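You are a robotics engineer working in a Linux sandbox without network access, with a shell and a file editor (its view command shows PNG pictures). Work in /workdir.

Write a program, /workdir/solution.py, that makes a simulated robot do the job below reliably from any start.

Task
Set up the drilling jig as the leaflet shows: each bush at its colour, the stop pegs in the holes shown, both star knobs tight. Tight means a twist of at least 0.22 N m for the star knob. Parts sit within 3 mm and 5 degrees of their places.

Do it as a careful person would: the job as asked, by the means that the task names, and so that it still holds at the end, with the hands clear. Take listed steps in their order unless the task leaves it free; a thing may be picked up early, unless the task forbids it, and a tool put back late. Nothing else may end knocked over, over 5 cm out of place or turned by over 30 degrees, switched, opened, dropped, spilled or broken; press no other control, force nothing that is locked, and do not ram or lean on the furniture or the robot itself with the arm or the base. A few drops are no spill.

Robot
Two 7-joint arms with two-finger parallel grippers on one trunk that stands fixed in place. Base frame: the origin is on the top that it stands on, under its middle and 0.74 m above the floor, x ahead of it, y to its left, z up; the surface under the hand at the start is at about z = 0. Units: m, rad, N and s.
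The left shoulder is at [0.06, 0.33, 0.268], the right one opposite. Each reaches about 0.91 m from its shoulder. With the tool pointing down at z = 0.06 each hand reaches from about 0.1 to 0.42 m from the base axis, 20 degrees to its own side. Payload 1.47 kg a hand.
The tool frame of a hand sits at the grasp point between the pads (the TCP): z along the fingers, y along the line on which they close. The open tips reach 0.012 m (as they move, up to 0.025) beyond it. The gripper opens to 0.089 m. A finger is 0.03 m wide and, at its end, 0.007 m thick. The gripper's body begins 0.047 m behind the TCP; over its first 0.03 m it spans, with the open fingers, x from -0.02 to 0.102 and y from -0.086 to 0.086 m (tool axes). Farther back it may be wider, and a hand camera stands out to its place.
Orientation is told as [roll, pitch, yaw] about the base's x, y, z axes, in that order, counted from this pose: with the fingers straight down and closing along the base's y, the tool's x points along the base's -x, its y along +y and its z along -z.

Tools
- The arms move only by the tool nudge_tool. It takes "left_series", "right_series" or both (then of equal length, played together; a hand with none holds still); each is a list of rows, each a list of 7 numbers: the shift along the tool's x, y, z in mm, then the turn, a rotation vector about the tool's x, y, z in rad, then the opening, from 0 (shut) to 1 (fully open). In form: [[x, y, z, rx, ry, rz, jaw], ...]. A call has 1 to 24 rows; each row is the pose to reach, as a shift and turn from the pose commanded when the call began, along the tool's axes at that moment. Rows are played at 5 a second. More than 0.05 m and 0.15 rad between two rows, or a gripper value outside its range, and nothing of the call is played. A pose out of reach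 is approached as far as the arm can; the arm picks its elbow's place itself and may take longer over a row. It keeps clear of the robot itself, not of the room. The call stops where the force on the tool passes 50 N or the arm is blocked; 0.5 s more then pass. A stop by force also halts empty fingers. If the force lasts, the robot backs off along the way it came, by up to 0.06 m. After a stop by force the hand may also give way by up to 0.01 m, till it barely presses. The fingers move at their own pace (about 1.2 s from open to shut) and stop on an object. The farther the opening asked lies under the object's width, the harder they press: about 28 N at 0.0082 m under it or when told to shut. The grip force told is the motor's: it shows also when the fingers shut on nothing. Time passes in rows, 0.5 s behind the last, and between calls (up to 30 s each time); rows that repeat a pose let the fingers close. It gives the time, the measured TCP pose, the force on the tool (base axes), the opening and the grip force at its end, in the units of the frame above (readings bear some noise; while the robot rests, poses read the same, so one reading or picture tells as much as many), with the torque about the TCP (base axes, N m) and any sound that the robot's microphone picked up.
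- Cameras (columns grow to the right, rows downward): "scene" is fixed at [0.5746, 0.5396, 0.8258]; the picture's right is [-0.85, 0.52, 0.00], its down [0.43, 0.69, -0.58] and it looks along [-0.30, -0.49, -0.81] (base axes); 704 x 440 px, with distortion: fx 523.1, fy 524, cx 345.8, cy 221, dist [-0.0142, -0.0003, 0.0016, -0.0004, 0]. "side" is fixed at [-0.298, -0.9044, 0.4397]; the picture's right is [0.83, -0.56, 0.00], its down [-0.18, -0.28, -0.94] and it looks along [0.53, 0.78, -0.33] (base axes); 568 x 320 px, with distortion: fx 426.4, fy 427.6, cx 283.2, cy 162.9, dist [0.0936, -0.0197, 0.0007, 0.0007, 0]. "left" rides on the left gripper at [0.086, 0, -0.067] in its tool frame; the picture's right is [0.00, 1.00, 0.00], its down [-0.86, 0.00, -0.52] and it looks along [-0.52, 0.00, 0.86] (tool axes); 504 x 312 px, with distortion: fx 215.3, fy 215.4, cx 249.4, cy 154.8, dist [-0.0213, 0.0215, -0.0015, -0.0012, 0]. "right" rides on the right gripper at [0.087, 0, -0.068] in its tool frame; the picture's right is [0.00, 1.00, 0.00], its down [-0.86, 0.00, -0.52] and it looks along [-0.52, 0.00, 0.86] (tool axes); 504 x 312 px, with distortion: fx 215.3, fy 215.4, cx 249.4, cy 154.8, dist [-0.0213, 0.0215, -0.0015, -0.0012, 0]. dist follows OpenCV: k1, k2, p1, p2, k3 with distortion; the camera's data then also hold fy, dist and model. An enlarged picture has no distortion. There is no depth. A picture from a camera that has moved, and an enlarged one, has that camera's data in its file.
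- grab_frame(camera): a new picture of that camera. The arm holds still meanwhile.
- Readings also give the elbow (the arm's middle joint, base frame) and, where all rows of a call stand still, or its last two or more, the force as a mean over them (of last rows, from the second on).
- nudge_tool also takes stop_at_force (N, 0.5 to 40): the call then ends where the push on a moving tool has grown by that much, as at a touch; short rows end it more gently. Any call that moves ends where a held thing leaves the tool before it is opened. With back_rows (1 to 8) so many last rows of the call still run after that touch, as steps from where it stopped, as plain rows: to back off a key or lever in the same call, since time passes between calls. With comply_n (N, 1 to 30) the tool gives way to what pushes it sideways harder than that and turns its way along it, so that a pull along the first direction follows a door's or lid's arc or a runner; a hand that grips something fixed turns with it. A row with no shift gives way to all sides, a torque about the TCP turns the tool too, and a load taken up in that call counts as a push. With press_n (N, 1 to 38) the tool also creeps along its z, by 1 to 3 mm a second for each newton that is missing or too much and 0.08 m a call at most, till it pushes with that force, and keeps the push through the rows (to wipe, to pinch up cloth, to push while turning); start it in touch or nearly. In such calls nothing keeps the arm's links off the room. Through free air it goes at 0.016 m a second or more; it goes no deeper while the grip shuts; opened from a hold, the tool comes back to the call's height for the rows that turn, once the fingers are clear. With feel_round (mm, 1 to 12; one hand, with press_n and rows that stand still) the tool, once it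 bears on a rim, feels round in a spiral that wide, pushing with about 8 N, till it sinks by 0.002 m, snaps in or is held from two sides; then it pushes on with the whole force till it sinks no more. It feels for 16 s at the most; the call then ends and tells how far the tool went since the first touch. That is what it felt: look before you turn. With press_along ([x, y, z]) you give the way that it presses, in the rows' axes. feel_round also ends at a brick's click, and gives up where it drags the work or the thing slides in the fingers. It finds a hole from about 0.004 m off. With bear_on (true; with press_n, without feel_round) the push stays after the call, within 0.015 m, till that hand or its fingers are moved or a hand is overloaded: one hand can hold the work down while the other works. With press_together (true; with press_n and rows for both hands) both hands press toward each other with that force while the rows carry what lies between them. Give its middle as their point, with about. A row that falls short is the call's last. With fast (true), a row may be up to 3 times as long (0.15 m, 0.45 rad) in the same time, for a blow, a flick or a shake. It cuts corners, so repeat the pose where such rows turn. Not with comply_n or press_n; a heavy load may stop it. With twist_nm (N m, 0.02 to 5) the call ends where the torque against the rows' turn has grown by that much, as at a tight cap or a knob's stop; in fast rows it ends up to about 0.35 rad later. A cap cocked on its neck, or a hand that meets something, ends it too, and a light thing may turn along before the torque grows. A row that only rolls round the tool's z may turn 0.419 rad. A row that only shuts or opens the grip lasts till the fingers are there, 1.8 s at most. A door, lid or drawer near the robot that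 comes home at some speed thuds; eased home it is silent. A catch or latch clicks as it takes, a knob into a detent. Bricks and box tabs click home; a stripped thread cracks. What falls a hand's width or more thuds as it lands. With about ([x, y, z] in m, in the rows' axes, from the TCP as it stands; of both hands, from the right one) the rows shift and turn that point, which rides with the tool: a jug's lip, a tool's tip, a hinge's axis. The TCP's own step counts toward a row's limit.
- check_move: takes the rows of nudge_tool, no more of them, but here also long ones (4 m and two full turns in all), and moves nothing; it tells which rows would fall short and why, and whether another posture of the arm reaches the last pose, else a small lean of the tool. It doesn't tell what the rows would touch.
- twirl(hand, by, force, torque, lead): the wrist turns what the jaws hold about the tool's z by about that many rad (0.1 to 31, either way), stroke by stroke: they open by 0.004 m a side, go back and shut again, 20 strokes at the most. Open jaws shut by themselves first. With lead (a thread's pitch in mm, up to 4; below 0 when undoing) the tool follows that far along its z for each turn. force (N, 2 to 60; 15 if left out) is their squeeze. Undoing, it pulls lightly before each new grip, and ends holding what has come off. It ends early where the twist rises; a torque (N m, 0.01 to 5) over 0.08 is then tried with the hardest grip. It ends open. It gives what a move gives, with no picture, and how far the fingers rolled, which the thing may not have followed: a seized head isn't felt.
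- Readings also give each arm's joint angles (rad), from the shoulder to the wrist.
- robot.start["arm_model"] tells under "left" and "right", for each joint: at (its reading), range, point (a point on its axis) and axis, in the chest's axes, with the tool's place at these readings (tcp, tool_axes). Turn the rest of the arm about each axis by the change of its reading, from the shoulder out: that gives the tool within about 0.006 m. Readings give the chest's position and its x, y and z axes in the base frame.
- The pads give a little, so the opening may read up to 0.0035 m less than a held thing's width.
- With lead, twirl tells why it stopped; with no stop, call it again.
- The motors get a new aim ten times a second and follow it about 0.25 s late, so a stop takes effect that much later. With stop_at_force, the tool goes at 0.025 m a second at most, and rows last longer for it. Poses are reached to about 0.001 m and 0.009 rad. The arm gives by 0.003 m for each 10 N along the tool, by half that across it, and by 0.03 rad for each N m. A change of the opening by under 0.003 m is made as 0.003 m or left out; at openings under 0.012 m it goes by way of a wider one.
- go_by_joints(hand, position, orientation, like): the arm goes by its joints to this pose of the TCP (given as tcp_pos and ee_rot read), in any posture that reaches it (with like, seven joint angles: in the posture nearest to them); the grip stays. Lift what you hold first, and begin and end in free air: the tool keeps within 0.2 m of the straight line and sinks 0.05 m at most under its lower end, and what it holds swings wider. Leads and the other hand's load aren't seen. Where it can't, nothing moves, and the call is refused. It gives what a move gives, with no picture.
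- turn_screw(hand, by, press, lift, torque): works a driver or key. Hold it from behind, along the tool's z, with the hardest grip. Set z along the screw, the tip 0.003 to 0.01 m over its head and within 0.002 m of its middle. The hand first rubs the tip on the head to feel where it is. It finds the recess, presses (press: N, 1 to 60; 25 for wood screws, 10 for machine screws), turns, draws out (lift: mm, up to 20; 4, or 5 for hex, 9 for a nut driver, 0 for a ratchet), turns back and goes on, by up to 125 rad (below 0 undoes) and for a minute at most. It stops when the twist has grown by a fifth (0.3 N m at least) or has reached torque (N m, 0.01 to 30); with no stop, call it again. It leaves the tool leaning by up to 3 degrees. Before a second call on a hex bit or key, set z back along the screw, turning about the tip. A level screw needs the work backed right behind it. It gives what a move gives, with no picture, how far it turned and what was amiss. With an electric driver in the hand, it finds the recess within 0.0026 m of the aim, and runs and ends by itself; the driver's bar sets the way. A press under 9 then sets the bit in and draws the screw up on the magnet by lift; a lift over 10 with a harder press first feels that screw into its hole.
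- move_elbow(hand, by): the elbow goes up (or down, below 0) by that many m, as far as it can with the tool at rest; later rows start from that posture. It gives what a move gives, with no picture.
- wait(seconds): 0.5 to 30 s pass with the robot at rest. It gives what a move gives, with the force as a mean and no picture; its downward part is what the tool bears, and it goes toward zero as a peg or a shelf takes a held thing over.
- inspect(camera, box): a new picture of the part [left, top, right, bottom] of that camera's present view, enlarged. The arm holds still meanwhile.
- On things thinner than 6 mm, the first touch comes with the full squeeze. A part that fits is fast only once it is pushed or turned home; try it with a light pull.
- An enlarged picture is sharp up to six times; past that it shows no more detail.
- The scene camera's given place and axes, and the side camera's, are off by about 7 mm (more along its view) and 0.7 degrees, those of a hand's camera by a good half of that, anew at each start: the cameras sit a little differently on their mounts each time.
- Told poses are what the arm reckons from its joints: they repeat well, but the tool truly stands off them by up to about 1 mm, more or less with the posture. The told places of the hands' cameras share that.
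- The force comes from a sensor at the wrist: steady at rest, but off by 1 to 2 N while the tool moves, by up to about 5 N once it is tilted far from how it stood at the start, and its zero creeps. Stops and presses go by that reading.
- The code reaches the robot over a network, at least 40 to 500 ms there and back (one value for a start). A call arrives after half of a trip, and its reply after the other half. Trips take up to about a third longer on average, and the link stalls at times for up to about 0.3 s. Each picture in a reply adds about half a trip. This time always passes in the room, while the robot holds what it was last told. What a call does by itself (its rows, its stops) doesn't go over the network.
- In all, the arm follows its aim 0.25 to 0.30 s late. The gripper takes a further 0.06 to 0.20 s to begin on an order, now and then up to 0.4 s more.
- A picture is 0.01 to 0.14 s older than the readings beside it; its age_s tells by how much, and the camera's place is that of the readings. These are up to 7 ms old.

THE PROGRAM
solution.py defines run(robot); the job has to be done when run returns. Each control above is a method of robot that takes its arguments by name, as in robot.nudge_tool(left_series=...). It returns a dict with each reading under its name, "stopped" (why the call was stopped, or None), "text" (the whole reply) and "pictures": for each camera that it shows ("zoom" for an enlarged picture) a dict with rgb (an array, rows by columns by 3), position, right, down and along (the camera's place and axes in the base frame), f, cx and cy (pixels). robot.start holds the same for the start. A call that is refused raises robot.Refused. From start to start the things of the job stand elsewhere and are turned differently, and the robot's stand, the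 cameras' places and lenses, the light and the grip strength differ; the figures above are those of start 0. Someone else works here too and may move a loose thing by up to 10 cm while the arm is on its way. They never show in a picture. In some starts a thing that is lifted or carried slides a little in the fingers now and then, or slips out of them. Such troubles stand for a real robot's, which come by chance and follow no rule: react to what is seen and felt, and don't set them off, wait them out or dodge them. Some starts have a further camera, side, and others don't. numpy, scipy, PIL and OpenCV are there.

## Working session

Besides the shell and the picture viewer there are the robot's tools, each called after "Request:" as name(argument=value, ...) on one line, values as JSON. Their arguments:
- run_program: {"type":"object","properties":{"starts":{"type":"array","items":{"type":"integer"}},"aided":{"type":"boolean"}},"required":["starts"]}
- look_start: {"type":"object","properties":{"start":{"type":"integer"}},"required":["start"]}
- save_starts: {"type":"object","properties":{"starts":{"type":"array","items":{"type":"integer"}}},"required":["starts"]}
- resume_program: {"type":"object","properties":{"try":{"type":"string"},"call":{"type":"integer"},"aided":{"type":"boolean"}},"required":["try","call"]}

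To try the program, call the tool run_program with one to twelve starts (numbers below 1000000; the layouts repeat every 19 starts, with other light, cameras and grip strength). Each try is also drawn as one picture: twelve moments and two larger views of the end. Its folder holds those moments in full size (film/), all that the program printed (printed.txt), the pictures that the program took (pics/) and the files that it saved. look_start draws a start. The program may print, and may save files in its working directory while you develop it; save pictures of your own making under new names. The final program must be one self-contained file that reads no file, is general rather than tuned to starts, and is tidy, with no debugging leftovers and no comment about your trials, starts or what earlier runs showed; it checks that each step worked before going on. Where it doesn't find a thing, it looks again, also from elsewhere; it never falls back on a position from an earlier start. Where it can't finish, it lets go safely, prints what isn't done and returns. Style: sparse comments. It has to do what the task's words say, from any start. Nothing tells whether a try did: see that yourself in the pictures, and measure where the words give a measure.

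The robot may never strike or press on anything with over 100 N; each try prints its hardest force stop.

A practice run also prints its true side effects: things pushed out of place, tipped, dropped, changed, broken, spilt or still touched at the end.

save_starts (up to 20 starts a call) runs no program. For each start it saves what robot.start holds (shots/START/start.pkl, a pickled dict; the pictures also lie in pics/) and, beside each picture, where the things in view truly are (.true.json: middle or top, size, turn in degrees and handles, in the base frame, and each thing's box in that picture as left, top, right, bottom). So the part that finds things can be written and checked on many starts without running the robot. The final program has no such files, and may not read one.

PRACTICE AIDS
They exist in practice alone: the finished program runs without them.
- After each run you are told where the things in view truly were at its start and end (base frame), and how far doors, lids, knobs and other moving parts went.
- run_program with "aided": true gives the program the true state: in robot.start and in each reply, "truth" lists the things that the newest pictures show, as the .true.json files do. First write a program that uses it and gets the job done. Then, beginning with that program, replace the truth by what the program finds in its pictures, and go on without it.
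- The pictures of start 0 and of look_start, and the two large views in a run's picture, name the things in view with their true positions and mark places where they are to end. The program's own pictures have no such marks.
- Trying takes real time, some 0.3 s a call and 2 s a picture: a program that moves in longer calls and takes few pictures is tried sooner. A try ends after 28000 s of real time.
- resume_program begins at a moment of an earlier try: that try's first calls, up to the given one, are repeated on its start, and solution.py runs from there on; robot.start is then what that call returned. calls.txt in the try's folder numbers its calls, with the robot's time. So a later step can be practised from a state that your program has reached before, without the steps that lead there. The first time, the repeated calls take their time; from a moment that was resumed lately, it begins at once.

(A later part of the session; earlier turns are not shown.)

```bash
cd /workdir && grep -n 'passed its limit' runs/037_start307/log.txt | head; python3 final.py; wc solution.py
```

```text
912:   #670 r nudge_tool 9.5s t=1119.6 2  p [364.3 102.6  99.7] F [ 0.1 -0.2  0. ] gap 0.0 stopped in row 2 (right hand): the force on the tool passed its limit at 50 N (the readings are from after the stop) [=meas]
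undefined []
unused defs []
unused attrs set()
unused globals []
unused in hand_points {'self'}
unused in hand_solids {'self'}
unused in line_is_clear {'self'}
unused in in_sight {'self'}
unused in close_on {'self'}
unused in note_hold {'self'}
unused in has_slid {'self'}
unused in release {'self'}
unused in push {'self'}
unused in relax {'self'}
unused in unload {'self'}
2346 lines; over 130: 0 ; over 120: 53
  2345  15454 120183 solution.py
```

```bash
cd /workdir; ls; ls runs | tail -20
```

```text
shots now in shots.seq (seq.shots(run)); 4 starts run in parallel in 30 min; tm.py = time per step
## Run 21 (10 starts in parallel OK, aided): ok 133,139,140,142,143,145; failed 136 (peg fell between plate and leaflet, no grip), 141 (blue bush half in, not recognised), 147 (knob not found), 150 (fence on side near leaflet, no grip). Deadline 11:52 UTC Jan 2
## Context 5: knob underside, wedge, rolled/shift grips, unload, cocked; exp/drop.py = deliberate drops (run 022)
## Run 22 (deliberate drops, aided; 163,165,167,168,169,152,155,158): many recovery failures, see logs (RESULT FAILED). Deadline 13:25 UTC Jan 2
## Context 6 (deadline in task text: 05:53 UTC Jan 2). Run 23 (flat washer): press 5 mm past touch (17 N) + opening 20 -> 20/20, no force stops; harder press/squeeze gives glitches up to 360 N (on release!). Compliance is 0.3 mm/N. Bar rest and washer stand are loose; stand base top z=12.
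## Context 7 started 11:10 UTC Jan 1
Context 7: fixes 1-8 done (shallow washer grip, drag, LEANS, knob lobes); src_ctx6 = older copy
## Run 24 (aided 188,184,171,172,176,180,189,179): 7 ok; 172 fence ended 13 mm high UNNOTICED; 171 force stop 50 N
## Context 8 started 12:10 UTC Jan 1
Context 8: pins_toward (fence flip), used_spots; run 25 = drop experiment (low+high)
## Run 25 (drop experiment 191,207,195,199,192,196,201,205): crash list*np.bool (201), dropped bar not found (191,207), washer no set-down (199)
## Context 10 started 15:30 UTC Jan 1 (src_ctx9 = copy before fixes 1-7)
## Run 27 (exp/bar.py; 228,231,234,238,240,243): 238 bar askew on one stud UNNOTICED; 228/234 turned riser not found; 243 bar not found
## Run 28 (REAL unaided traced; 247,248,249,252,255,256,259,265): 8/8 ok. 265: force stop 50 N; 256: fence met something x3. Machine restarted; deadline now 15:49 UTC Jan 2
## Context 11 started 18:45 UTC Jan 1
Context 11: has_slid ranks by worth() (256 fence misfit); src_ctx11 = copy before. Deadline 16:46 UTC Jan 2
## Run 31 (REAL unaided traced; 269,270,272,273,276,277,279,280): 8/8 ok
## Run 32 (exp/bar.py aided; 228,234,238,243,283,286,290,294): 7/8; 238 no set-down place. MUST run a real build after this
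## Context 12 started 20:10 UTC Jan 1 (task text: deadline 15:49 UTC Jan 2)
## Run 33 (raw probe exp/e9.py resumed from 032_238; NO collision checks): 132 N stop was in the REPLAYED calls (run 34 shows it before the probe); refusals depend on path, higher routes are accepted
## Runs 34/35: replay diverged at call 189 (plain touch); the 132 N stop came later in the blind replay, the original try had none
Context 12: fixes A/B made; python3 final.py builds the CLEAN solution.py. Run 36 = clean build on 305,309,313,316,319,320,321,322
## Run 36 (CLEAN unaided): 7/8; 305 FAILED (washer not to be seen in the fingers x6, then no place to set down); 322 one slip recovered; 309,313,321 retries
Context 12: wider in-hand search (ASKEW), lay_down/open_places, held_for. Run 37 = exp/unseen.py experiment (aided) -> rebuild with final.py afterwards
__pycache__
dev.py
dv.py
ed.py
edit.py
ev.sh
exp
final.py
lib.py
mk
ms.py
pics
runs
seq.py
sheet.py
shots
solution.py
src
src_ctx11
src_ctx12
src_ctx6
src_ctx7
src_ctx8
src_ctx9
start0
t1.py
t10.py
t11.py
t12.py
t13.py
t14.py
t15.py
t16.py
t17.py
t18.py
t19.py
t2.py
t20.py
t21.py
t22.py
t23.py
t24.py
t25.py
t26.py
t27.py
t28.py
t29.py
t3.py
t30.py
t31.py
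t32.py
t33.py
t34.py
t35.py
t36.py
t37.py
t38.py
t39.py
t4.py
t40.py
t41.py
t42.py
t43.py
t44.py
t45.py
t46.py
t47.py
t48.py
t49.py
t5.py
t50.py
t51.py
t52.py
t53.py
t6.py
t60.py
t61.py
t7.py
t8.py
t9.py
tm.py
tmp
032_start294
033_start238
034_start238
035_start238
036_start305
036_start309
036_start313
036_start316
036_start319
036_start320
036_start321
036_start322
037_start304
037_start305
037_start306
037_start307
037_start308
037_start310
037_start312
037_start314
```

```bash
cd /workdir; sed -n 880,935p runs/037_start307/log.txt | cut -c1-260
```

```text
   #639 r nudge_tool 8.0s t=1078.3 2  p [364.1 103.6  96.3] F [ 0.7 -0.4 11.7] gap 21.3 
   #640 r nudge_tool 10.3s t=1079.6 2  p [364.1 103.6  96.3] F [ 0.2 -1.4 13.7] gap 21.3 
   #641 r nudge_tool 11.9s t=1080.9 2  p [364.1 103.6  96.3] F [-0.5 -2.3 15.5] gap 21.3 
   #642 r nudge_tool 11.0s t=1082.2 2  p [364.1 103.6  96.3] F [-0.4 -1.3 16.4] gap 21.3 
   #643 r nudge_tool 8.4s t=1083.5 2  p [364.2 103.6  96.1] F [-0.7 -1.7 17.8] gap 21.3 
   #644 r nudge_tool 8.7s t=1084.8 2  p [364.3 103.8  95.3] F [-0.9 -1.7 18.3] gap 21.3 
   #645 r nudge_tool 9.3s t=1086.1 2  p [364.4 103.8  95.3] F [ 0.4 -0.5  0.5] gap 21.3 
>> in red [-0.446 -0.29   7.098] 7.1 x err -0.39 y err -0.36
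   #646 r nudge_tool 5.9s t=1087.8 2  p [364.4 103.8  95.2] F [ 0.3 -0.4  0. ] gap 28.5 
   #647 r nudge_tool 1.1s t=1089.8 3 {'stop_at_force': 6} p [364.1 102.9 125.8] F [ 0.3 -0.3 -0.2] gap 28.9 
   #648 r nudge_tool 0.6s t=1090.9 1  p [364.  101.9 165. ] F [ 0.5 -0.4 -0.4] gap 28.5 
   #649 r nudge_tool 0.8s t=1092.6 2  p [363.5 102.1 165.2] F [ 0.3 -0.3 -0.1] gap 51.7 
   #650 r picture 106 settle.find_in_seat zoom 2.3
base 0.78 [ 0.408  1.282 -0.092] 0.01
>> seen red 0.78 0.96 [0.15  0.094 7.679] 0.6 -0.0
   #652 r nudge_tool 0.5s t=1095.1 1  p [365.3 103.1 147.3] F [ 0.3 -0.3  0. ] gap 51.7 
   #654 r nudge_tool 0.9s t=1097.3 2  p [365.  102.9 147.3] F [ 0.3 -0.4  0. ] gap 0.0 
   #655 r nudge_tool 1.2s t=1099.6 7 {'stop_at_force': 3} p [364.6 103.  109.8] F [ 0.4 -0.3  0. ] gap 0.0 
   #656 r nudge_tool 5.7s t=1101.3 7 {'stop_at_force': 3} p [364.8 103.2 106.7] F [ 0.  -0.5  0.7] gap 0.0 stopped in row 4 (right hand): touch [line]
   #657 r nudge_tool 11.4s t=1102.6 2  p [364.9 103.3 106.7] F [ 0.2 -0.3  0.2] gap 0.0 
   #658 r nudge_tool 11.2s t=1103.9 2  p [365.  103.5 106.7] F [-0.5 -1.4  3.5] gap 0.0 
   #659 r nudge_tool 10.7s t=1105.2 2  p [365.  103.5 106.7] F [-1.4 -1.7  6.6] gap 0.0 
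   #660 r nudge_tool 10.8s t=1106.5 2  p [365.1 103.5 106.7] F [-1.  -3.   9.8] gap 0.0 
   #661 r nudge_tool 10.8s t=1107.8 2  p [365.1 103.5 106.7] F [-1.6 -2.6 12.6] gap 0.0 
   #662 r nudge_tool 11.5s t=1109.0 2  p [365.1 103.5 106.7] F [-2.7 -4.4 16.2] gap 0.0 
   #663 r nudge_tool 12.0s t=1110.3 2  p [365.  103.2 106.6] F [-1.7 -3.  17.5] gap 0.0 
   #664 r nudge_tool 10.3s t=1111.6 2  p [364.9 103.2 105.5] F [-1.9 -3.4 19.2] gap 0.0 
   #665 r nudge_tool 10.6s t=1112.9 2  p [364.8 103.1 105.2] F [-1.1 -2.9 21.3] gap 0.0 
   #666 r nudge_tool 10.1s t=1114.2 2  p [364.7 103.1 105.2] F [-1.6 -3.5 23.1] gap 0.0 
   #667 r nudge_tool 9.6s t=1115.5 2  p [364.7 102.8 104. ] F [-1.7 -2.6 24.4] gap 0.0 
   #668 r nudge_tool 7.3s t=1116.7 2  p [364.4 102.9 102.3] F [-0.1 -0.9 23.5] gap 0.0 
   #669 r nudge_tool 5.9s t=1118.0 2  p [364.4 102.6 100.2] F [ 0.1 -0.5 23.4] gap 0.0 
   #670 r nudge_tool 9.5s t=1119.6 2  p [364.3 102.6  99.7] F [ 0.1 -0.2  0. ] gap 0.0 stopped in row 2 (right hand): the force on the tool passed its limit at 50 N (the readings are from after the stop) [=meas]
>> pressed red 0.3 [-0.434 -0.558  0.341]
   #671 r nudge_tool 11.8s t=1120.9 2  p [364.4 102.9  99.7] F [ 0.  -0.7  1.2] gap 0.0 
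   #672 r nudge_tool 7.1s t=1122.7 4  p [364.3 103.  170.4] F [ 0.2  0.1 -0.1] gap 0.0 
   #673 r nudge_tool 1.0s t=1124.8 2  p [364.3 102.9 169.6] F [ 0.3 -0.3 -0.1] gap 50.2 
   #674 r picture 107 settle.find_in_seat zoom 2.4
base 0.77 [ 0.523  1.102 -0.074] 0.03
>> seen red 0.87 0.96 [0.081 0.19  0.858] 0.6 -0.0
RESULT ok red
STEP yellow (0, 18, 0.5) 0
plans yellow 12 0.12 r g0.00 lean0.00 gap36 r0.329 tw-0.3 | 0.13 r g0.00 lean0.00 gap36 r0.329 tw-0.0 | 0.26 l g0.00 lean0.00 gap36 r0.570 tw0.8
   #675 r go_by_joints 1.5s t=1128.2 0  p [ 343.7 -164.7  149.4] F [0.4 0.1 0.1] gap 50.2 q [ 0.53 -0.38 -0.    2.66  0.    0.86  0.27] 
   #676 r nudge_tool 0.6s t=1129.3 1  p [ 344.1 -164.1  110.3] F [ 0.2 -0.5 -0.7] gap 50.2 
   #678 r nudge_tool 0.8s t=1131.4 2  p [ 344.  -164.   110.2] F [ 0.3 -0.2 -0.1] gap 55.9 
   #679 r picture 108 pick.look_again zoom 2.8
again yellow 0.79 [-0.102 -0.049  0.   ] 0.0
   #680 r nudge_tool 2.1s t=1135.8 8 {'stop_at_force': 5} p [ 343.7 -163.7   39.9] F [ 0.3 -0.3 -0.1] gap 36.1 
   #681 r nudge_tool 1.4s t=1137.7 2  p [ 343.8 -163.7   40.1] F [ 0.6 -0.3  0.1] gap 21.7 
   #682 r picture 109 pick.note_hold zoom 4.6
hold yellow 0.74 0.76 [-0.435  0.023 -0.008] [-0.214 -0.554  0.062]
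   #684 r nudge_tool 1.6s t=1140.5 3 {'stop_at_force': 35} p [ 343.6 -163.8   65.1] F [ 0.5 -0.2 -0.6] gap 21.7 
   #685 r nudge_tool 1.2s t=1141.8 2  p [ 343.5 -164.2  105.3] F [ 0.3 -0.2 -0.6] gap 21.7 
   #687 r nudge_tool 1.3s t=1143.7 3  p [ 343.  -164.7  220.6] F [ 0.6 -0.1 -0.4] gap 21.7 
   #688 r go_by_joints 1.7s t=1145.5 0  p [364.7  67.4 220. ] F [ 0.  -0.4 -0.4] gap 21.7 q [ 0.89  0.11  0.02  1.93  0.01  1.1  -0.4 ] 
```

Request:
run_program(starts=[323,324,325,326,327,328,329,330], aided=false)

```text
start 323: the program ran to its end; ended at 1547 s after 838 calls; force stops 0; side effects: none; picture: runs/038_start323/film.png
truly, at the start (base frame, m): pinned fence middle [0.355, -0.446, 0.019], turned 177.0 degrees; red drill bush middle [0.357, -0.27, 0.022], turned -88.0 degrees; yellow drill bush middle [0.416, -0.09, 0.013], turned -71.0 degrees; green drill bush middle [0.359, -0.31, 0.022], turned -88.0 degrees; blue drill bush middle [0.255, -0.223, 0.013], turned -108.0 degrees; guide bar middle [0.394, 0.267, 0.027], turned -100.0 degrees; riser block middle [0.079, 0.208, 0.015], turned -76.0 degrees; wide washer middle [0.187, 0.376, 0.023], turned -106.0 degrees; brass stop peg middle [0.203, -0.428, 0.016], turned 141.0 degrees; riser block middle [0.127, -0.021, 0.015], turned 115.0 degrees; wide washer middle [0.173, 0.329, 0.023], turned -106.0 degrees; brass stop peg middle [0.278, -0.365, 0.016], turned 126.0 degrees; star knob middle [0.103, -0.228, 0.013], turned -45.0 degrees; star knob middle [0.223, -0.308, 0.013], turned 132.0 degrees; leaflet middle [0.564, -0.032, 0.133], turned -93.0 degrees; bush holder middle [0.382, -0.289, 0.011], turned -88.0 degrees
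truly, at the end (base frame, m): pinned fence middle [0.337, 0.0, 0.024], turned -90.0 degrees; red drill bush middle [0.315, 0.054, 0.062], turned -72.0 degrees; yellow drill bush middle [0.315, 0.018, 0.062], turned -41.0 degrees; green drill bush middle [0.315, -0.018, 0.062], turned -13.0 degrees; blue drill bush middle [0.315, -0.054, 0.062], turned -91.0 degrees; guide bar middle [0.315, 0.0, 0.055], turned -90.0 degrees; riser block middle [0.315, -0.1, 0.033], turned -90.0 degrees; wide washer middle [0.315, -0.1, 0.063], turned -177.0 degrees; brass stop peg middle [0.263, -0.04, 0.02], turned -45.0 degrees; riser block middle [0.314, 0.1, 0.033], turned -180.0 degrees; wide washer middle [0.315, 0.1, 0.063], turned -159.0 degrees; brass stop peg middle [0.263, 0.08, 0.02], turned -45.0 degrees; star knob middle [0.315, 0.1, 0.077], turned -60.0 degrees; star knob middle [0.315, -0.1, 0.077], turned 56.0 degrees
Trying again: the fingers missed the blue bush.
The jig is set up.

start 324: the program ran to its end; ended at 1581 s after 853 calls; force stops 0; side effects: none; picture: runs/038_start324/film.png
truly, at the start (base frame, m): pinned fence middle [0.361, -0.116, 0.009], turned 104.0 degrees; red drill bush middle [0.216, -0.32, 0.013], turned -106.0 degrees; yellow drill bush middle [0.209, -0.175, 0.013], turned 61.0 degrees; green drill bush middle [0.393, -0.382, 0.01], turned 76.0 degrees; blue drill bush middle [0.24, -0.226, 0.013], turned -179.0 degrees; guide bar middle [0.298, 0.298, 0.027], turned -91.0 degrees; riser block middle [0.16, 0.258, 0.015], turned 119.0 degrees; wide washer middle [0.215, 0.392, 0.023], turned -84.0 degrees; brass stop peg middle [0.2, -0.492, 0.016], turned -174.0 degrees; riser block middle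 [0.112, 0.012, 0.015], turned 78.0 degrees; wide washer middle [0.22, 0.344, 0.023], turned -84.0 degrees; brass stop peg middle [0.227, -0.448, 0.016], turned -68.0 degrees; star knob middle [0.104, -0.116, 0.013], turned 169.0 degrees; star knob middle [0.117, -0.404, 0.013], turned 89.0 degrees; leaflet middle [0.519, -0.024, 0.133], turned -88.0 degrees; bush holder middle [0.322, -0.305, 0.011], turned -90.0 degrees
truly, at the end (base frame, m): pinned fence middle [0.287, 0.0, 0.024], turned 90.0 degrees; red drill bush middle [0.265, 0.054, 0.062], turned -165.0 degrees; yellow drill bush middle [0.265, 0.018, 0.062], turned 76.0 degrees; green drill bush middle [0.265, -0.018, 0.062], turned 76.0 degrees; blue drill bush middle [0.265, -0.054, 0.062], turned -89.0 degrees; guide bar middle [0.265, 0.0, 0.055], turned -90.0 degrees; riser block middle [0.265, -0.1, 0.033], turned 90.0 degrees; wide washer middle [0.265, -0.1, 0.063], turned 97.0 degrees; brass stop peg middle [0.213, -0.04, 0.02], turned -45.0 degrees; riser block middle [0.265, 0.1, 0.033], turned 0.0 degrees; wide washer middle [0.265, 0.101, 0.063], turned 3.0 degrees; brass stop peg middle [0.213, 0.08, 0.02], turned 124.0 degrees; star knob middle [0.265, 0.1, 0.077], turned 170.0 degrees; star knob middle [0.265, -0.1, 0.077], turned 171.0 degrees
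Trying again: the fingers met something on their way to the fence.
The jig is set up.

start 325: the program ran to its end; ended at 1475 s after 861 calls; force stops 0; side effects: none; picture: runs/038_start325/film.png
truly, at the start (base frame, m): pinned fence middle [0.479, -0.336, 0.019], turned -85.0 degrees; red drill bush middle [0.398, -0.435, 0.022], turned -90.0 degrees; yellow drill bush middle [0.346, -0.332, 0.013], turned -51.0 degrees; green drill bush middle [0.562, -0.381, 0.013], turned -173.0 degrees; blue drill bush middle [0.455, -0.205, 0.013], turned -143.0 degrees; guide bar middle [0.461, 0.12, 0.027], turned -89.0 degrees; riser block middle [0.141, 0.214, 0.015], turned 175.0 degrees; wide washer middle [0.168, 0.128, 0.023], turned -92.0 degrees; brass stop peg middle [0.294, -0.573, 0.016], turned -177.0 degrees; riser block middle [0.146, -0.136, 0.015], turned -111.0 degrees; wide washer middle [0.167, 0.08, 0.023], turned -92.0 degrees; brass stop peg middle [0.559, -0.475, 0.016], turned 46.0 degrees; star knob middle [0.23, -0.295, 0.013], turned -46.0 degrees; star knob middle [0.266, -0.47, 0.013], turned -43.0 degrees; leaflet middle [0.611, -0.133, 0.133], turned -90.0 degrees; bar rest middle [0.461, 0.12, 0.01], turned -89.0 degrees
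truly, at the end (base frame, m): pinned fence middle [0.387, -0.15, 0.024], turned 90.0 degrees; red drill bush middle [0.365, -0.096, 0.062], turned 0.0 degrees; yellow drill bush middle [0.365, -0.132, 0.062], turned -52.0 degrees; green drill bush middle [0.365, -0.168, 0.062], turned -15.0 degrees; blue drill bush middle [0.365, -0.204, 0.062], turned -157.0 degrees; guide bar middle [0.365, -0.15, 0.055], turned -90.0 degrees; riser block middle [0.365, -0.25, 0.033], turned -90.0 degrees; wide washer middle [0.366, -0.25, 0.063], turned -119.0 degrees; brass stop peg middle [0.313, -0.19, 0.02], turned -151.0 degrees; riser block middle [0.365, -0.05, 0.033], turned -180.0 degrees; wide washer middle [0.366, -0.05, 0.063], turned -119.0 degrees; brass stop peg middle [0.313, -0.07, 0.02], turned 76.0 degrees; star knob middle [0.365, -0.05, 0.077], turned -126.0 degrees; star knob middle [0.365, -0.25, 0.077], turned -3.0 degrees
Trying again: the fingers missed the star knob.
Trying again: the right arm was stopped on its way: stopped (right hand): the held thing left the tool; the commanded pose is now the measured one.
The jig is set up.

start 326: the program ran to its end; ended at 1396 s after 789 calls; force stops 0; side effects: none; picture: runs/038_start326/film.png
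truly, at the start (base frame, m): pinned fence middle [0.59, -0.402, 0.019], turned -165.0 degrees; red drill bush middle [0.398, -0.235, 0.022], turned -90.0 degrees; yellow drill bush middle [0.344, -0.164, 0.013], turned 113.0 degrees; green drill bush middle [0.361, -0.329, 0.013], turned -176.0 degrees; blue drill bush middle [0.405, -0.103, 0.013], turned 126.0 degrees; guide bar middle [0.397, 0.351, 0.027], turned -95.0 degrees; riser block middle [0.542, 0.307, 0.015], turned 152.0 degrees; wide washer middle [0.277, 0.337, 0.023], turned -51.0 degrees; brass stop peg middle [0.294, -0.315, 0.016], turned 148.0 degrees; riser block middle [0.192, 0.161, 0.015], turned -80.0 degrees; wide washer middle [0.308, 0.3, 0.023], turned -51.0 degrees; brass stop peg middle [0.325, -0.241, 0.016], turned -41.0 degrees; star knob middle [0.204, -0.02, 0.013], turned 121.0 degrees; star knob middle [0.199, -0.155, 0.013], turned 156.0 degrees; leaflet middle [0.611, -0.007, 0.133], turned -93.0 degrees; bush holder middle [0.422, -0.255, 0.011], turned -90.0 degrees
truly, at the end (base frame, m): pinned fence middle [0.387, 0.05, 0.024], turned -90.0 degrees; red drill bush middle [0.365, 0.104, 0.062], turned -31.0 degrees; yellow drill bush middle [0.365, 0.068, 0.062], turned 173.0 degrees; green drill bush middle [0.365, 0.032, 0.062], turned -132.0 degrees; blue drill bush middle [0.365, -0.004, 0.062], turned -54.0 degrees; guide bar middle [0.365, 0.05, 0.055], turned -90.0 degrees; riser block middle [0.365, -0.05, 0.033], turned 90.0 degrees; wide washer middle [0.366, -0.05, 0.063], turned -96.0 degrees; brass stop peg middle [0.313, 0.01, 0.02], turned 133.0 degrees; riser block middle [0.365, 0.15, 0.033], turned -90.0 degrees; wide washer middle [0.365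, 0.15, 0.063], turned -80.0 degrees; brass stop peg middle [0.313, 0.13, 0.02], turned -23.0 degrees; star knob middle [0.365, 0.15, 0.077], turned 108.0 degrees; star knob middle [0.365, -0.05, 0.077], turned 167.0 degrees
The jig is set up.

start 327: the program ran to its end; ended at 1496 s after 802 calls; force stops 0; side effects: none; picture: runs/038_start327/film.png
truly, at the start (base frame, m): pinned fence middle [0.236, -0.424, 0.019], turned -86.0 degrees; red drill bush middle [0.514, -0.281, 0.013], turned 153.0 degrees; yellow drill bush middle [0.398, -0.196, 0.022], turned 117.0 degrees; green drill bush middle [0.398, -0.275, 0.022], turned -90.0 degrees; blue drill bush middle [0.482, -0.178, 0.013], turned 72.0 degrees; guide bar middle [0.437, 0.304, 0.027], turned -84.0 degrees; riser block middle [0.298, 0.442, 0.015], turned 164.0 degrees; wide washer middle [0.288, 0.333, 0.023], turned -107.0 degrees; brass stop peg middle [0.539, -0.425, 0.016], turned 8.0 degrees; riser block middle [0.138, 0.051, 0.015], turned -70.0 degrees; wide washer middle [0.275, 0.287, 0.023], turned -107.0 degrees; brass stop peg middle [0.569, -0.325, 0.016], turned 87.0 degrees; star knob middle [0.241, -0.142, 0.013], turned -128.0 degrees; star knob middle [0.252, -0.224, 0.013], turned -59.0 degrees; bush holder middle [0.422, -0.255, 0.011], turned -90.0 degrees; leaflet middle [0.62, 0.022, 0.133], turned -93.0 degrees
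truly, at the end (base frame, m): pinned fence middle [0.387, 0.05, 0.024], turned 90.0 degrees; red drill bush middle [0.365, 0.104, 0.062], turned -132.0 degrees; yellow drill bush middle [0.365, 0.068, 0.062], turned 179.0 degrees; green drill bush middle [0.365, 0.032, 0.062], turned -30.0 degrees; blue drill bush middle [0.366, -0.004, 0.062], turned 163.0 degrees; guide bar middle [0.365, 0.05, 0.055], turned -90.0 degrees; riser block middle [0.365, -0.05, 0.033], turned 90.0 degrees; wide washer middle [0.365, -0.05, 0.063], turned -172.0 degrees; brass stop peg middle [0.313, 0.01, 0.02], turned 5.0 degrees; riser block middle [0.365, 0.15, 0.033], turned -180.0 degrees; wide washer middle [0.365, 0.15, 0.063], turned -137.0 degrees; brass stop peg middle [0.313, 0.13, 0.02], turned -93.0 degrees; star knob middle [0.365, 0.15, 0.077], turned -155.0 degrees; star knob middle [0.365, -0.05, 0.077], turned -9.0 degrees
The jig is set up.

start 328: the program ran to its end; ended at 1530 s after 850 calls; force stops 0; side effects: none; picture: runs/038_start328/film.png
truly, at the start (base frame, m): pinned fence middle [0.531, -0.34, 0.023], turned 138.0 degrees; red drill bush middle [0.418, -0.341, 0.022], turned -93.0 degrees; yellow drill bush middle [0.471, -0.116, 0.013], turned -155.0 degrees; green drill bush middle [0.271, -0.306, 0.013], turned 146.0 degrees; blue drill bush middle [0.42, -0.301, 0.022], turned -93.0 degrees; guide bar middle [0.423, 0.217, 0.027], turned -117.0 degrees; riser block middle [0.227, -0.233, 0.015], turned -157.0 degrees; wide washer middle [0.293, 0.227, 0.023], turned -96.0 degrees; brass stop peg middle [0.309, -0.375, 0.016], turned 15.0 degrees; riser block middle [0.15, 0.147, 0.015], turned 117.0 degrees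; wide washer middle [0.288, 0.179, 0.023], turned -96.0 degrees; brass stop peg middle [0.4, -0.566, 0.016], turned 14.0 degrees; star knob middle [0.169, -0.108, 0.013], turned -50.0 degrees; star knob middle [0.273, -0.437, 0.013], turned 53.0 degrees; bush holder middle [0.441, -0.363, 0.011], turned -93.0 degrees; leaflet middle [0.629, -0.045, 0.133], turned -90.0 degrees
truly, at the end (base frame, m): pinned fence middle [0.387, -0.05, 0.024], turned -90.0 degrees; red drill bush middle [0.365, 0.004, 0.062], turned -62.0 degrees; yellow drill bush middle [0.365, -0.032, 0.062], turned -109.0 degrees; green drill bush middle [0.365, -0.068, 0.062], turned -139.0 degrees; blue drill bush middle [0.365, -0.104, 0.062], turned -18.0 degrees; guide bar middle [0.365, -0.05, 0.055], turned -90.0 degrees; riser block middle [0.366, -0.15, 0.033], turned -91.0 degrees; wide washer middle [0.365, -0.15, 0.063], turned -112.0 degrees; brass stop peg middle [0.313, 0.03, 0.02], turned 61.0 degrees; riser block middle [0.365, 0.051, 0.033], turned -180.0 degrees; wide washer middle [0.365, 0.05, 0.063], turned -126.0 degrees; brass stop peg middle [0.313, -0.09, 0.02], turned 31.0 degrees; star knob middle [0.365, 0.05, 0.077], turned -59.0 degrees; star knob middle [0.365, -0.15, 0.077], turned 111.0 degrees
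Trying again: the fingers missed the star knob.
The jig is set up.

start 329: the program ran to its end; ended at 1571 s after 804 calls; force stops 0; side effects: none; picture: runs/038_start329/film.png
truly, at the start (base frame, m): pinned fence middle [0.155, -0.16, 0.019], turned -55.0 degrees; red drill bush middle [0.357, -0.119, 0.013], turned -171.0 degrees; yellow drill bush middle [0.218, 0.016, 0.013], turned 79.0 degrees; green drill bush middle [0.332, -0.035, 0.013], turned 127.0 degrees; blue drill bush middle [0.425, -0.004, 0.013], turned -55.0 degrees; guide bar middle [0.404, 0.463, 0.027], turned -94.0 degrees; riser block middle [0.485, 0.412, 0.015], turned 79.0 degrees; wide washer middle [0.19, 0.49, 0.023], turned -118.0 degrees; brass stop peg middle [0.349, -0.203, 0.016], turned 139.0 degrees; riser block middle [0.189, 0.219, 0.015], turned -85.0 degrees; wide washer middle [0.168, 0.447, 0.023], turned -118.0 degrees; brass stop peg middle [0.35, -0.266, 0.016], turned -69.0 degrees; star knob middle [0.14, -0.023, 0.013], turned -167.0 degrees; star knob middle [0.278, -0.175, 0.013], turned 176.0 degrees; bush holder middle [0.422, -0.155, 0.011], turned -90.0 degrees; leaflet middle [0.614, 0.125, 0.133], turned -87.0 degrees
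truly, at the end (base frame, m): pinned fence middle [0.387, 0.15, 0.024], turned -90.0 degrees; red drill bush middle [0.366, 0.204, 0.062], turned 114.0 degrees; yellow drill bush middle [0.366, 0.168, 0.062], turned 60.0 degrees; green drill bush middle [0.366, 0.132, 0.062], turned 112.0 degrees; blue drill bush middle [0.366, 0.096, 0.062], turned -57.0 degrees; guide bar middle [0.365, 0.15, 0.055], turned -90.0 degrees; riser block middle [0.365, 0.049, 0.033], turned -90.0 degrees; wide washer middle [0.365, 0.05, 0.063], turned 158.0 degrees; brass stop peg middle [0.313, 0.23, 0.02], turned 149.0 degrees; riser block middle [0.366, 0.25, 0.033], turned -90.0 degrees; brass stop peg middle [0.313, 0.11, 0.02], turned 15.0 degrees; star knob middle [0.365, 0.25, 0.077], turned -129.0 degrees; star knob middle [0.365, 0.05, 0.077], turned 179.0 degrees
Trying again: the fingers missed the riser block.
The jig is set up.

start 330: the program ran to its end; ended at 1443 s after 785 calls; force stops 0; side effects: none; picture: runs/038_start330/film.png
truly, at the start (base frame, m): pinned fence middle [0.232, -0.344, 0.019], turned -65.0 degrees; red drill bush middle [0.457, 0.023, 0.013], turned -128.0 degrees; yellow drill bush middle [0.387, -0.005, 0.013], turned -83.0 degrees; green drill bush middle [0.287, -0.099, 0.013], turned -177.0 degrees; blue drill bush middle [0.243, 0.062, 0.013], turned -53.0 degrees; guide bar middle [0.435, 0.452, 0.027], turned -71.0 degrees; riser block middle [0.478, 0.212, 0.015], turned 94.0 degrees; wide washer middle [0.339, 0.526, 0.023], turned -97.0 degrees; brass stop peg middle [0.398, -0.215, 0.024], turned -90.0 degrees; riser block middle [0.323, 0.42, 0.015], turned -177.0 degrees; wide washer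 middle [0.334, 0.479, 0.023], turned -97.0 degrees; brass stop peg middle [0.501, -0.22, 0.016], turned 40.0 degrees; star knob middle [0.226, -0.096, 0.013], turned -97.0 degrees; star knob middle [0.296, -0.154, 0.013], turned -79.0 degrees; bush holder middle [0.422, -0.155, 0.011], turned -90.0 degrees; leaflet middle [0.623, 0.095, 0.133], turned -92.0 degrees
truly, at the end (base frame, m): pinned fence middle [0.387, 0.15, 0.024], turned 90.0 degrees; red drill bush middle [0.365, 0.204, 0.062], turned 172.0 degrees; yellow drill bush middle [0.365, 0.168, 0.062], turned -38.0 degrees; green drill bush middle [0.365, 0.132, 0.062], turned 168.0 degrees; blue drill bush middle [0.365, 0.095, 0.062], turned -84.0 degrees; guide bar middle [0.365, 0.15, 0.055], turned -90.0 degrees; riser block middle [0.365, 0.25, 0.033], turned 90.0 degrees; wide washer middle [0.365, 0.05, 0.063], turned 175.0 degrees; brass stop peg middle [0.313, 0.23, 0.02], turned 77.0 degrees; riser block middle [0.366, 0.05, 0.033], turned 0.0 degrees; wide washer middle [0.365, 0.25, 0.063], turned -173.0 degrees; brass stop peg middle [0.313, 0.11, 0.02], turned 7.0 degrees; star knob middle [0.365, 0.25, 0.077], turned -7.0 degrees; star knob middle [0.365, 0.05, 0.077], turned -62.0 degrees
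The jig is set up.
```

View /workdir/runs/038_start325/film.png

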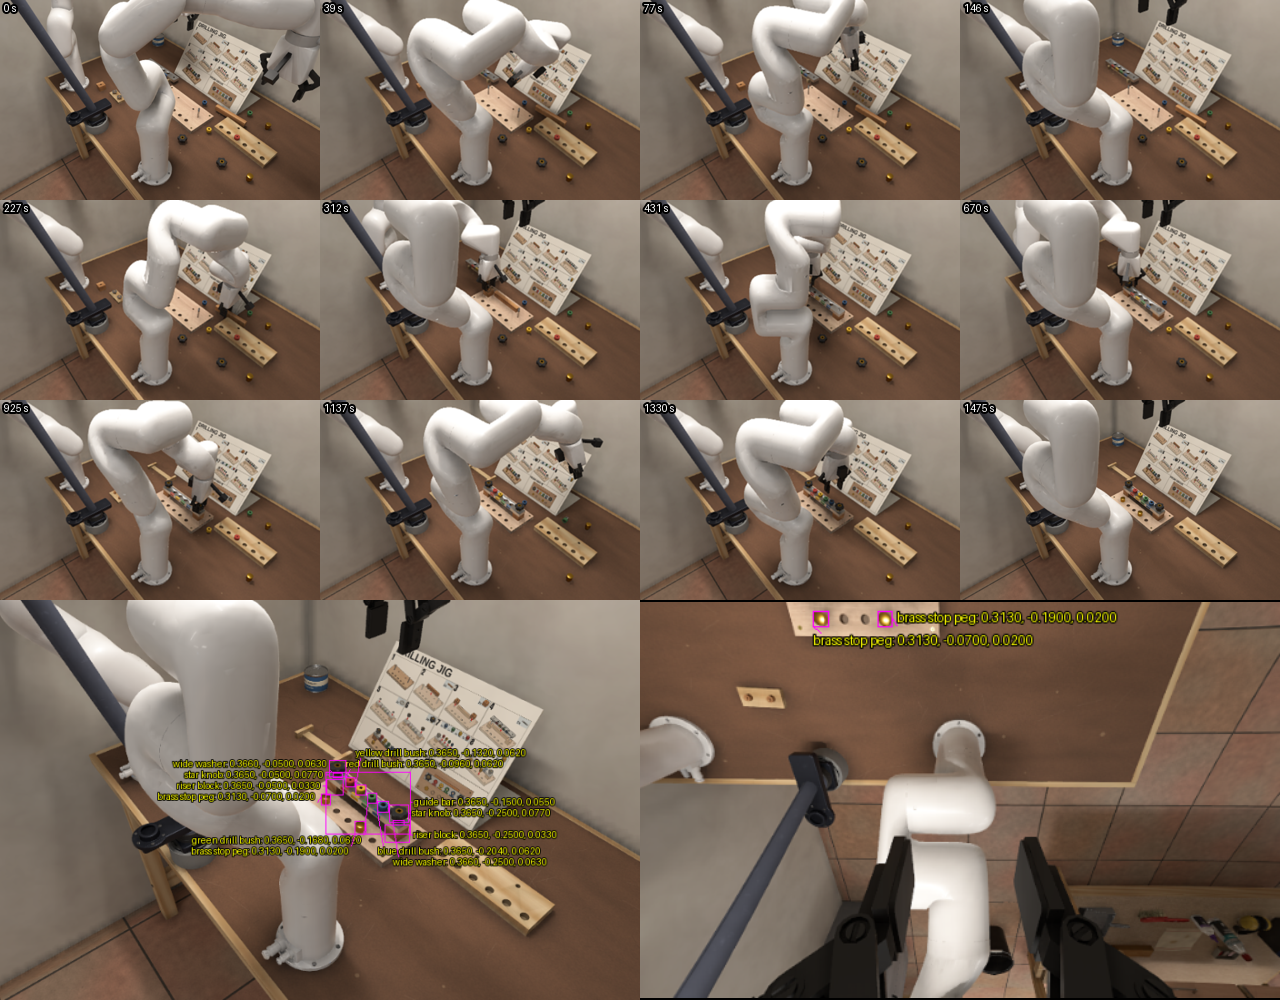

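```bash
cd /workdir && cp solution.py tmp/solution_038.py; ls runs/038_start325 runs/038_start325/film; grep -n twirl runs/038_start325/calls.txt | cut -c1-300
```

```text
runs/038_start325:
calls.txt
film
film.png
pics
printed.txt
solution.py

runs/038_start325/film:
00_0s.png
01_39s.png
02_77s.png
03_146s.png
04_227s.png
05_312s.png
06_431s.png
07_670s.png
08_925s.png
09_1137s.png
10_1330s.png
11_1475s.png
348:348 571.9 s twirl
351:351 620.5 s twirl
354:354 669.6 s twirl
357:357 691.4 s twirl
360:360 708.5 s twirl
418:418 827.2 s twirl
421:421 876.1 s twirl
424:424 925.3 s twirl
427:427 946.4 s twirl
430:430 964.4 s twirl
```

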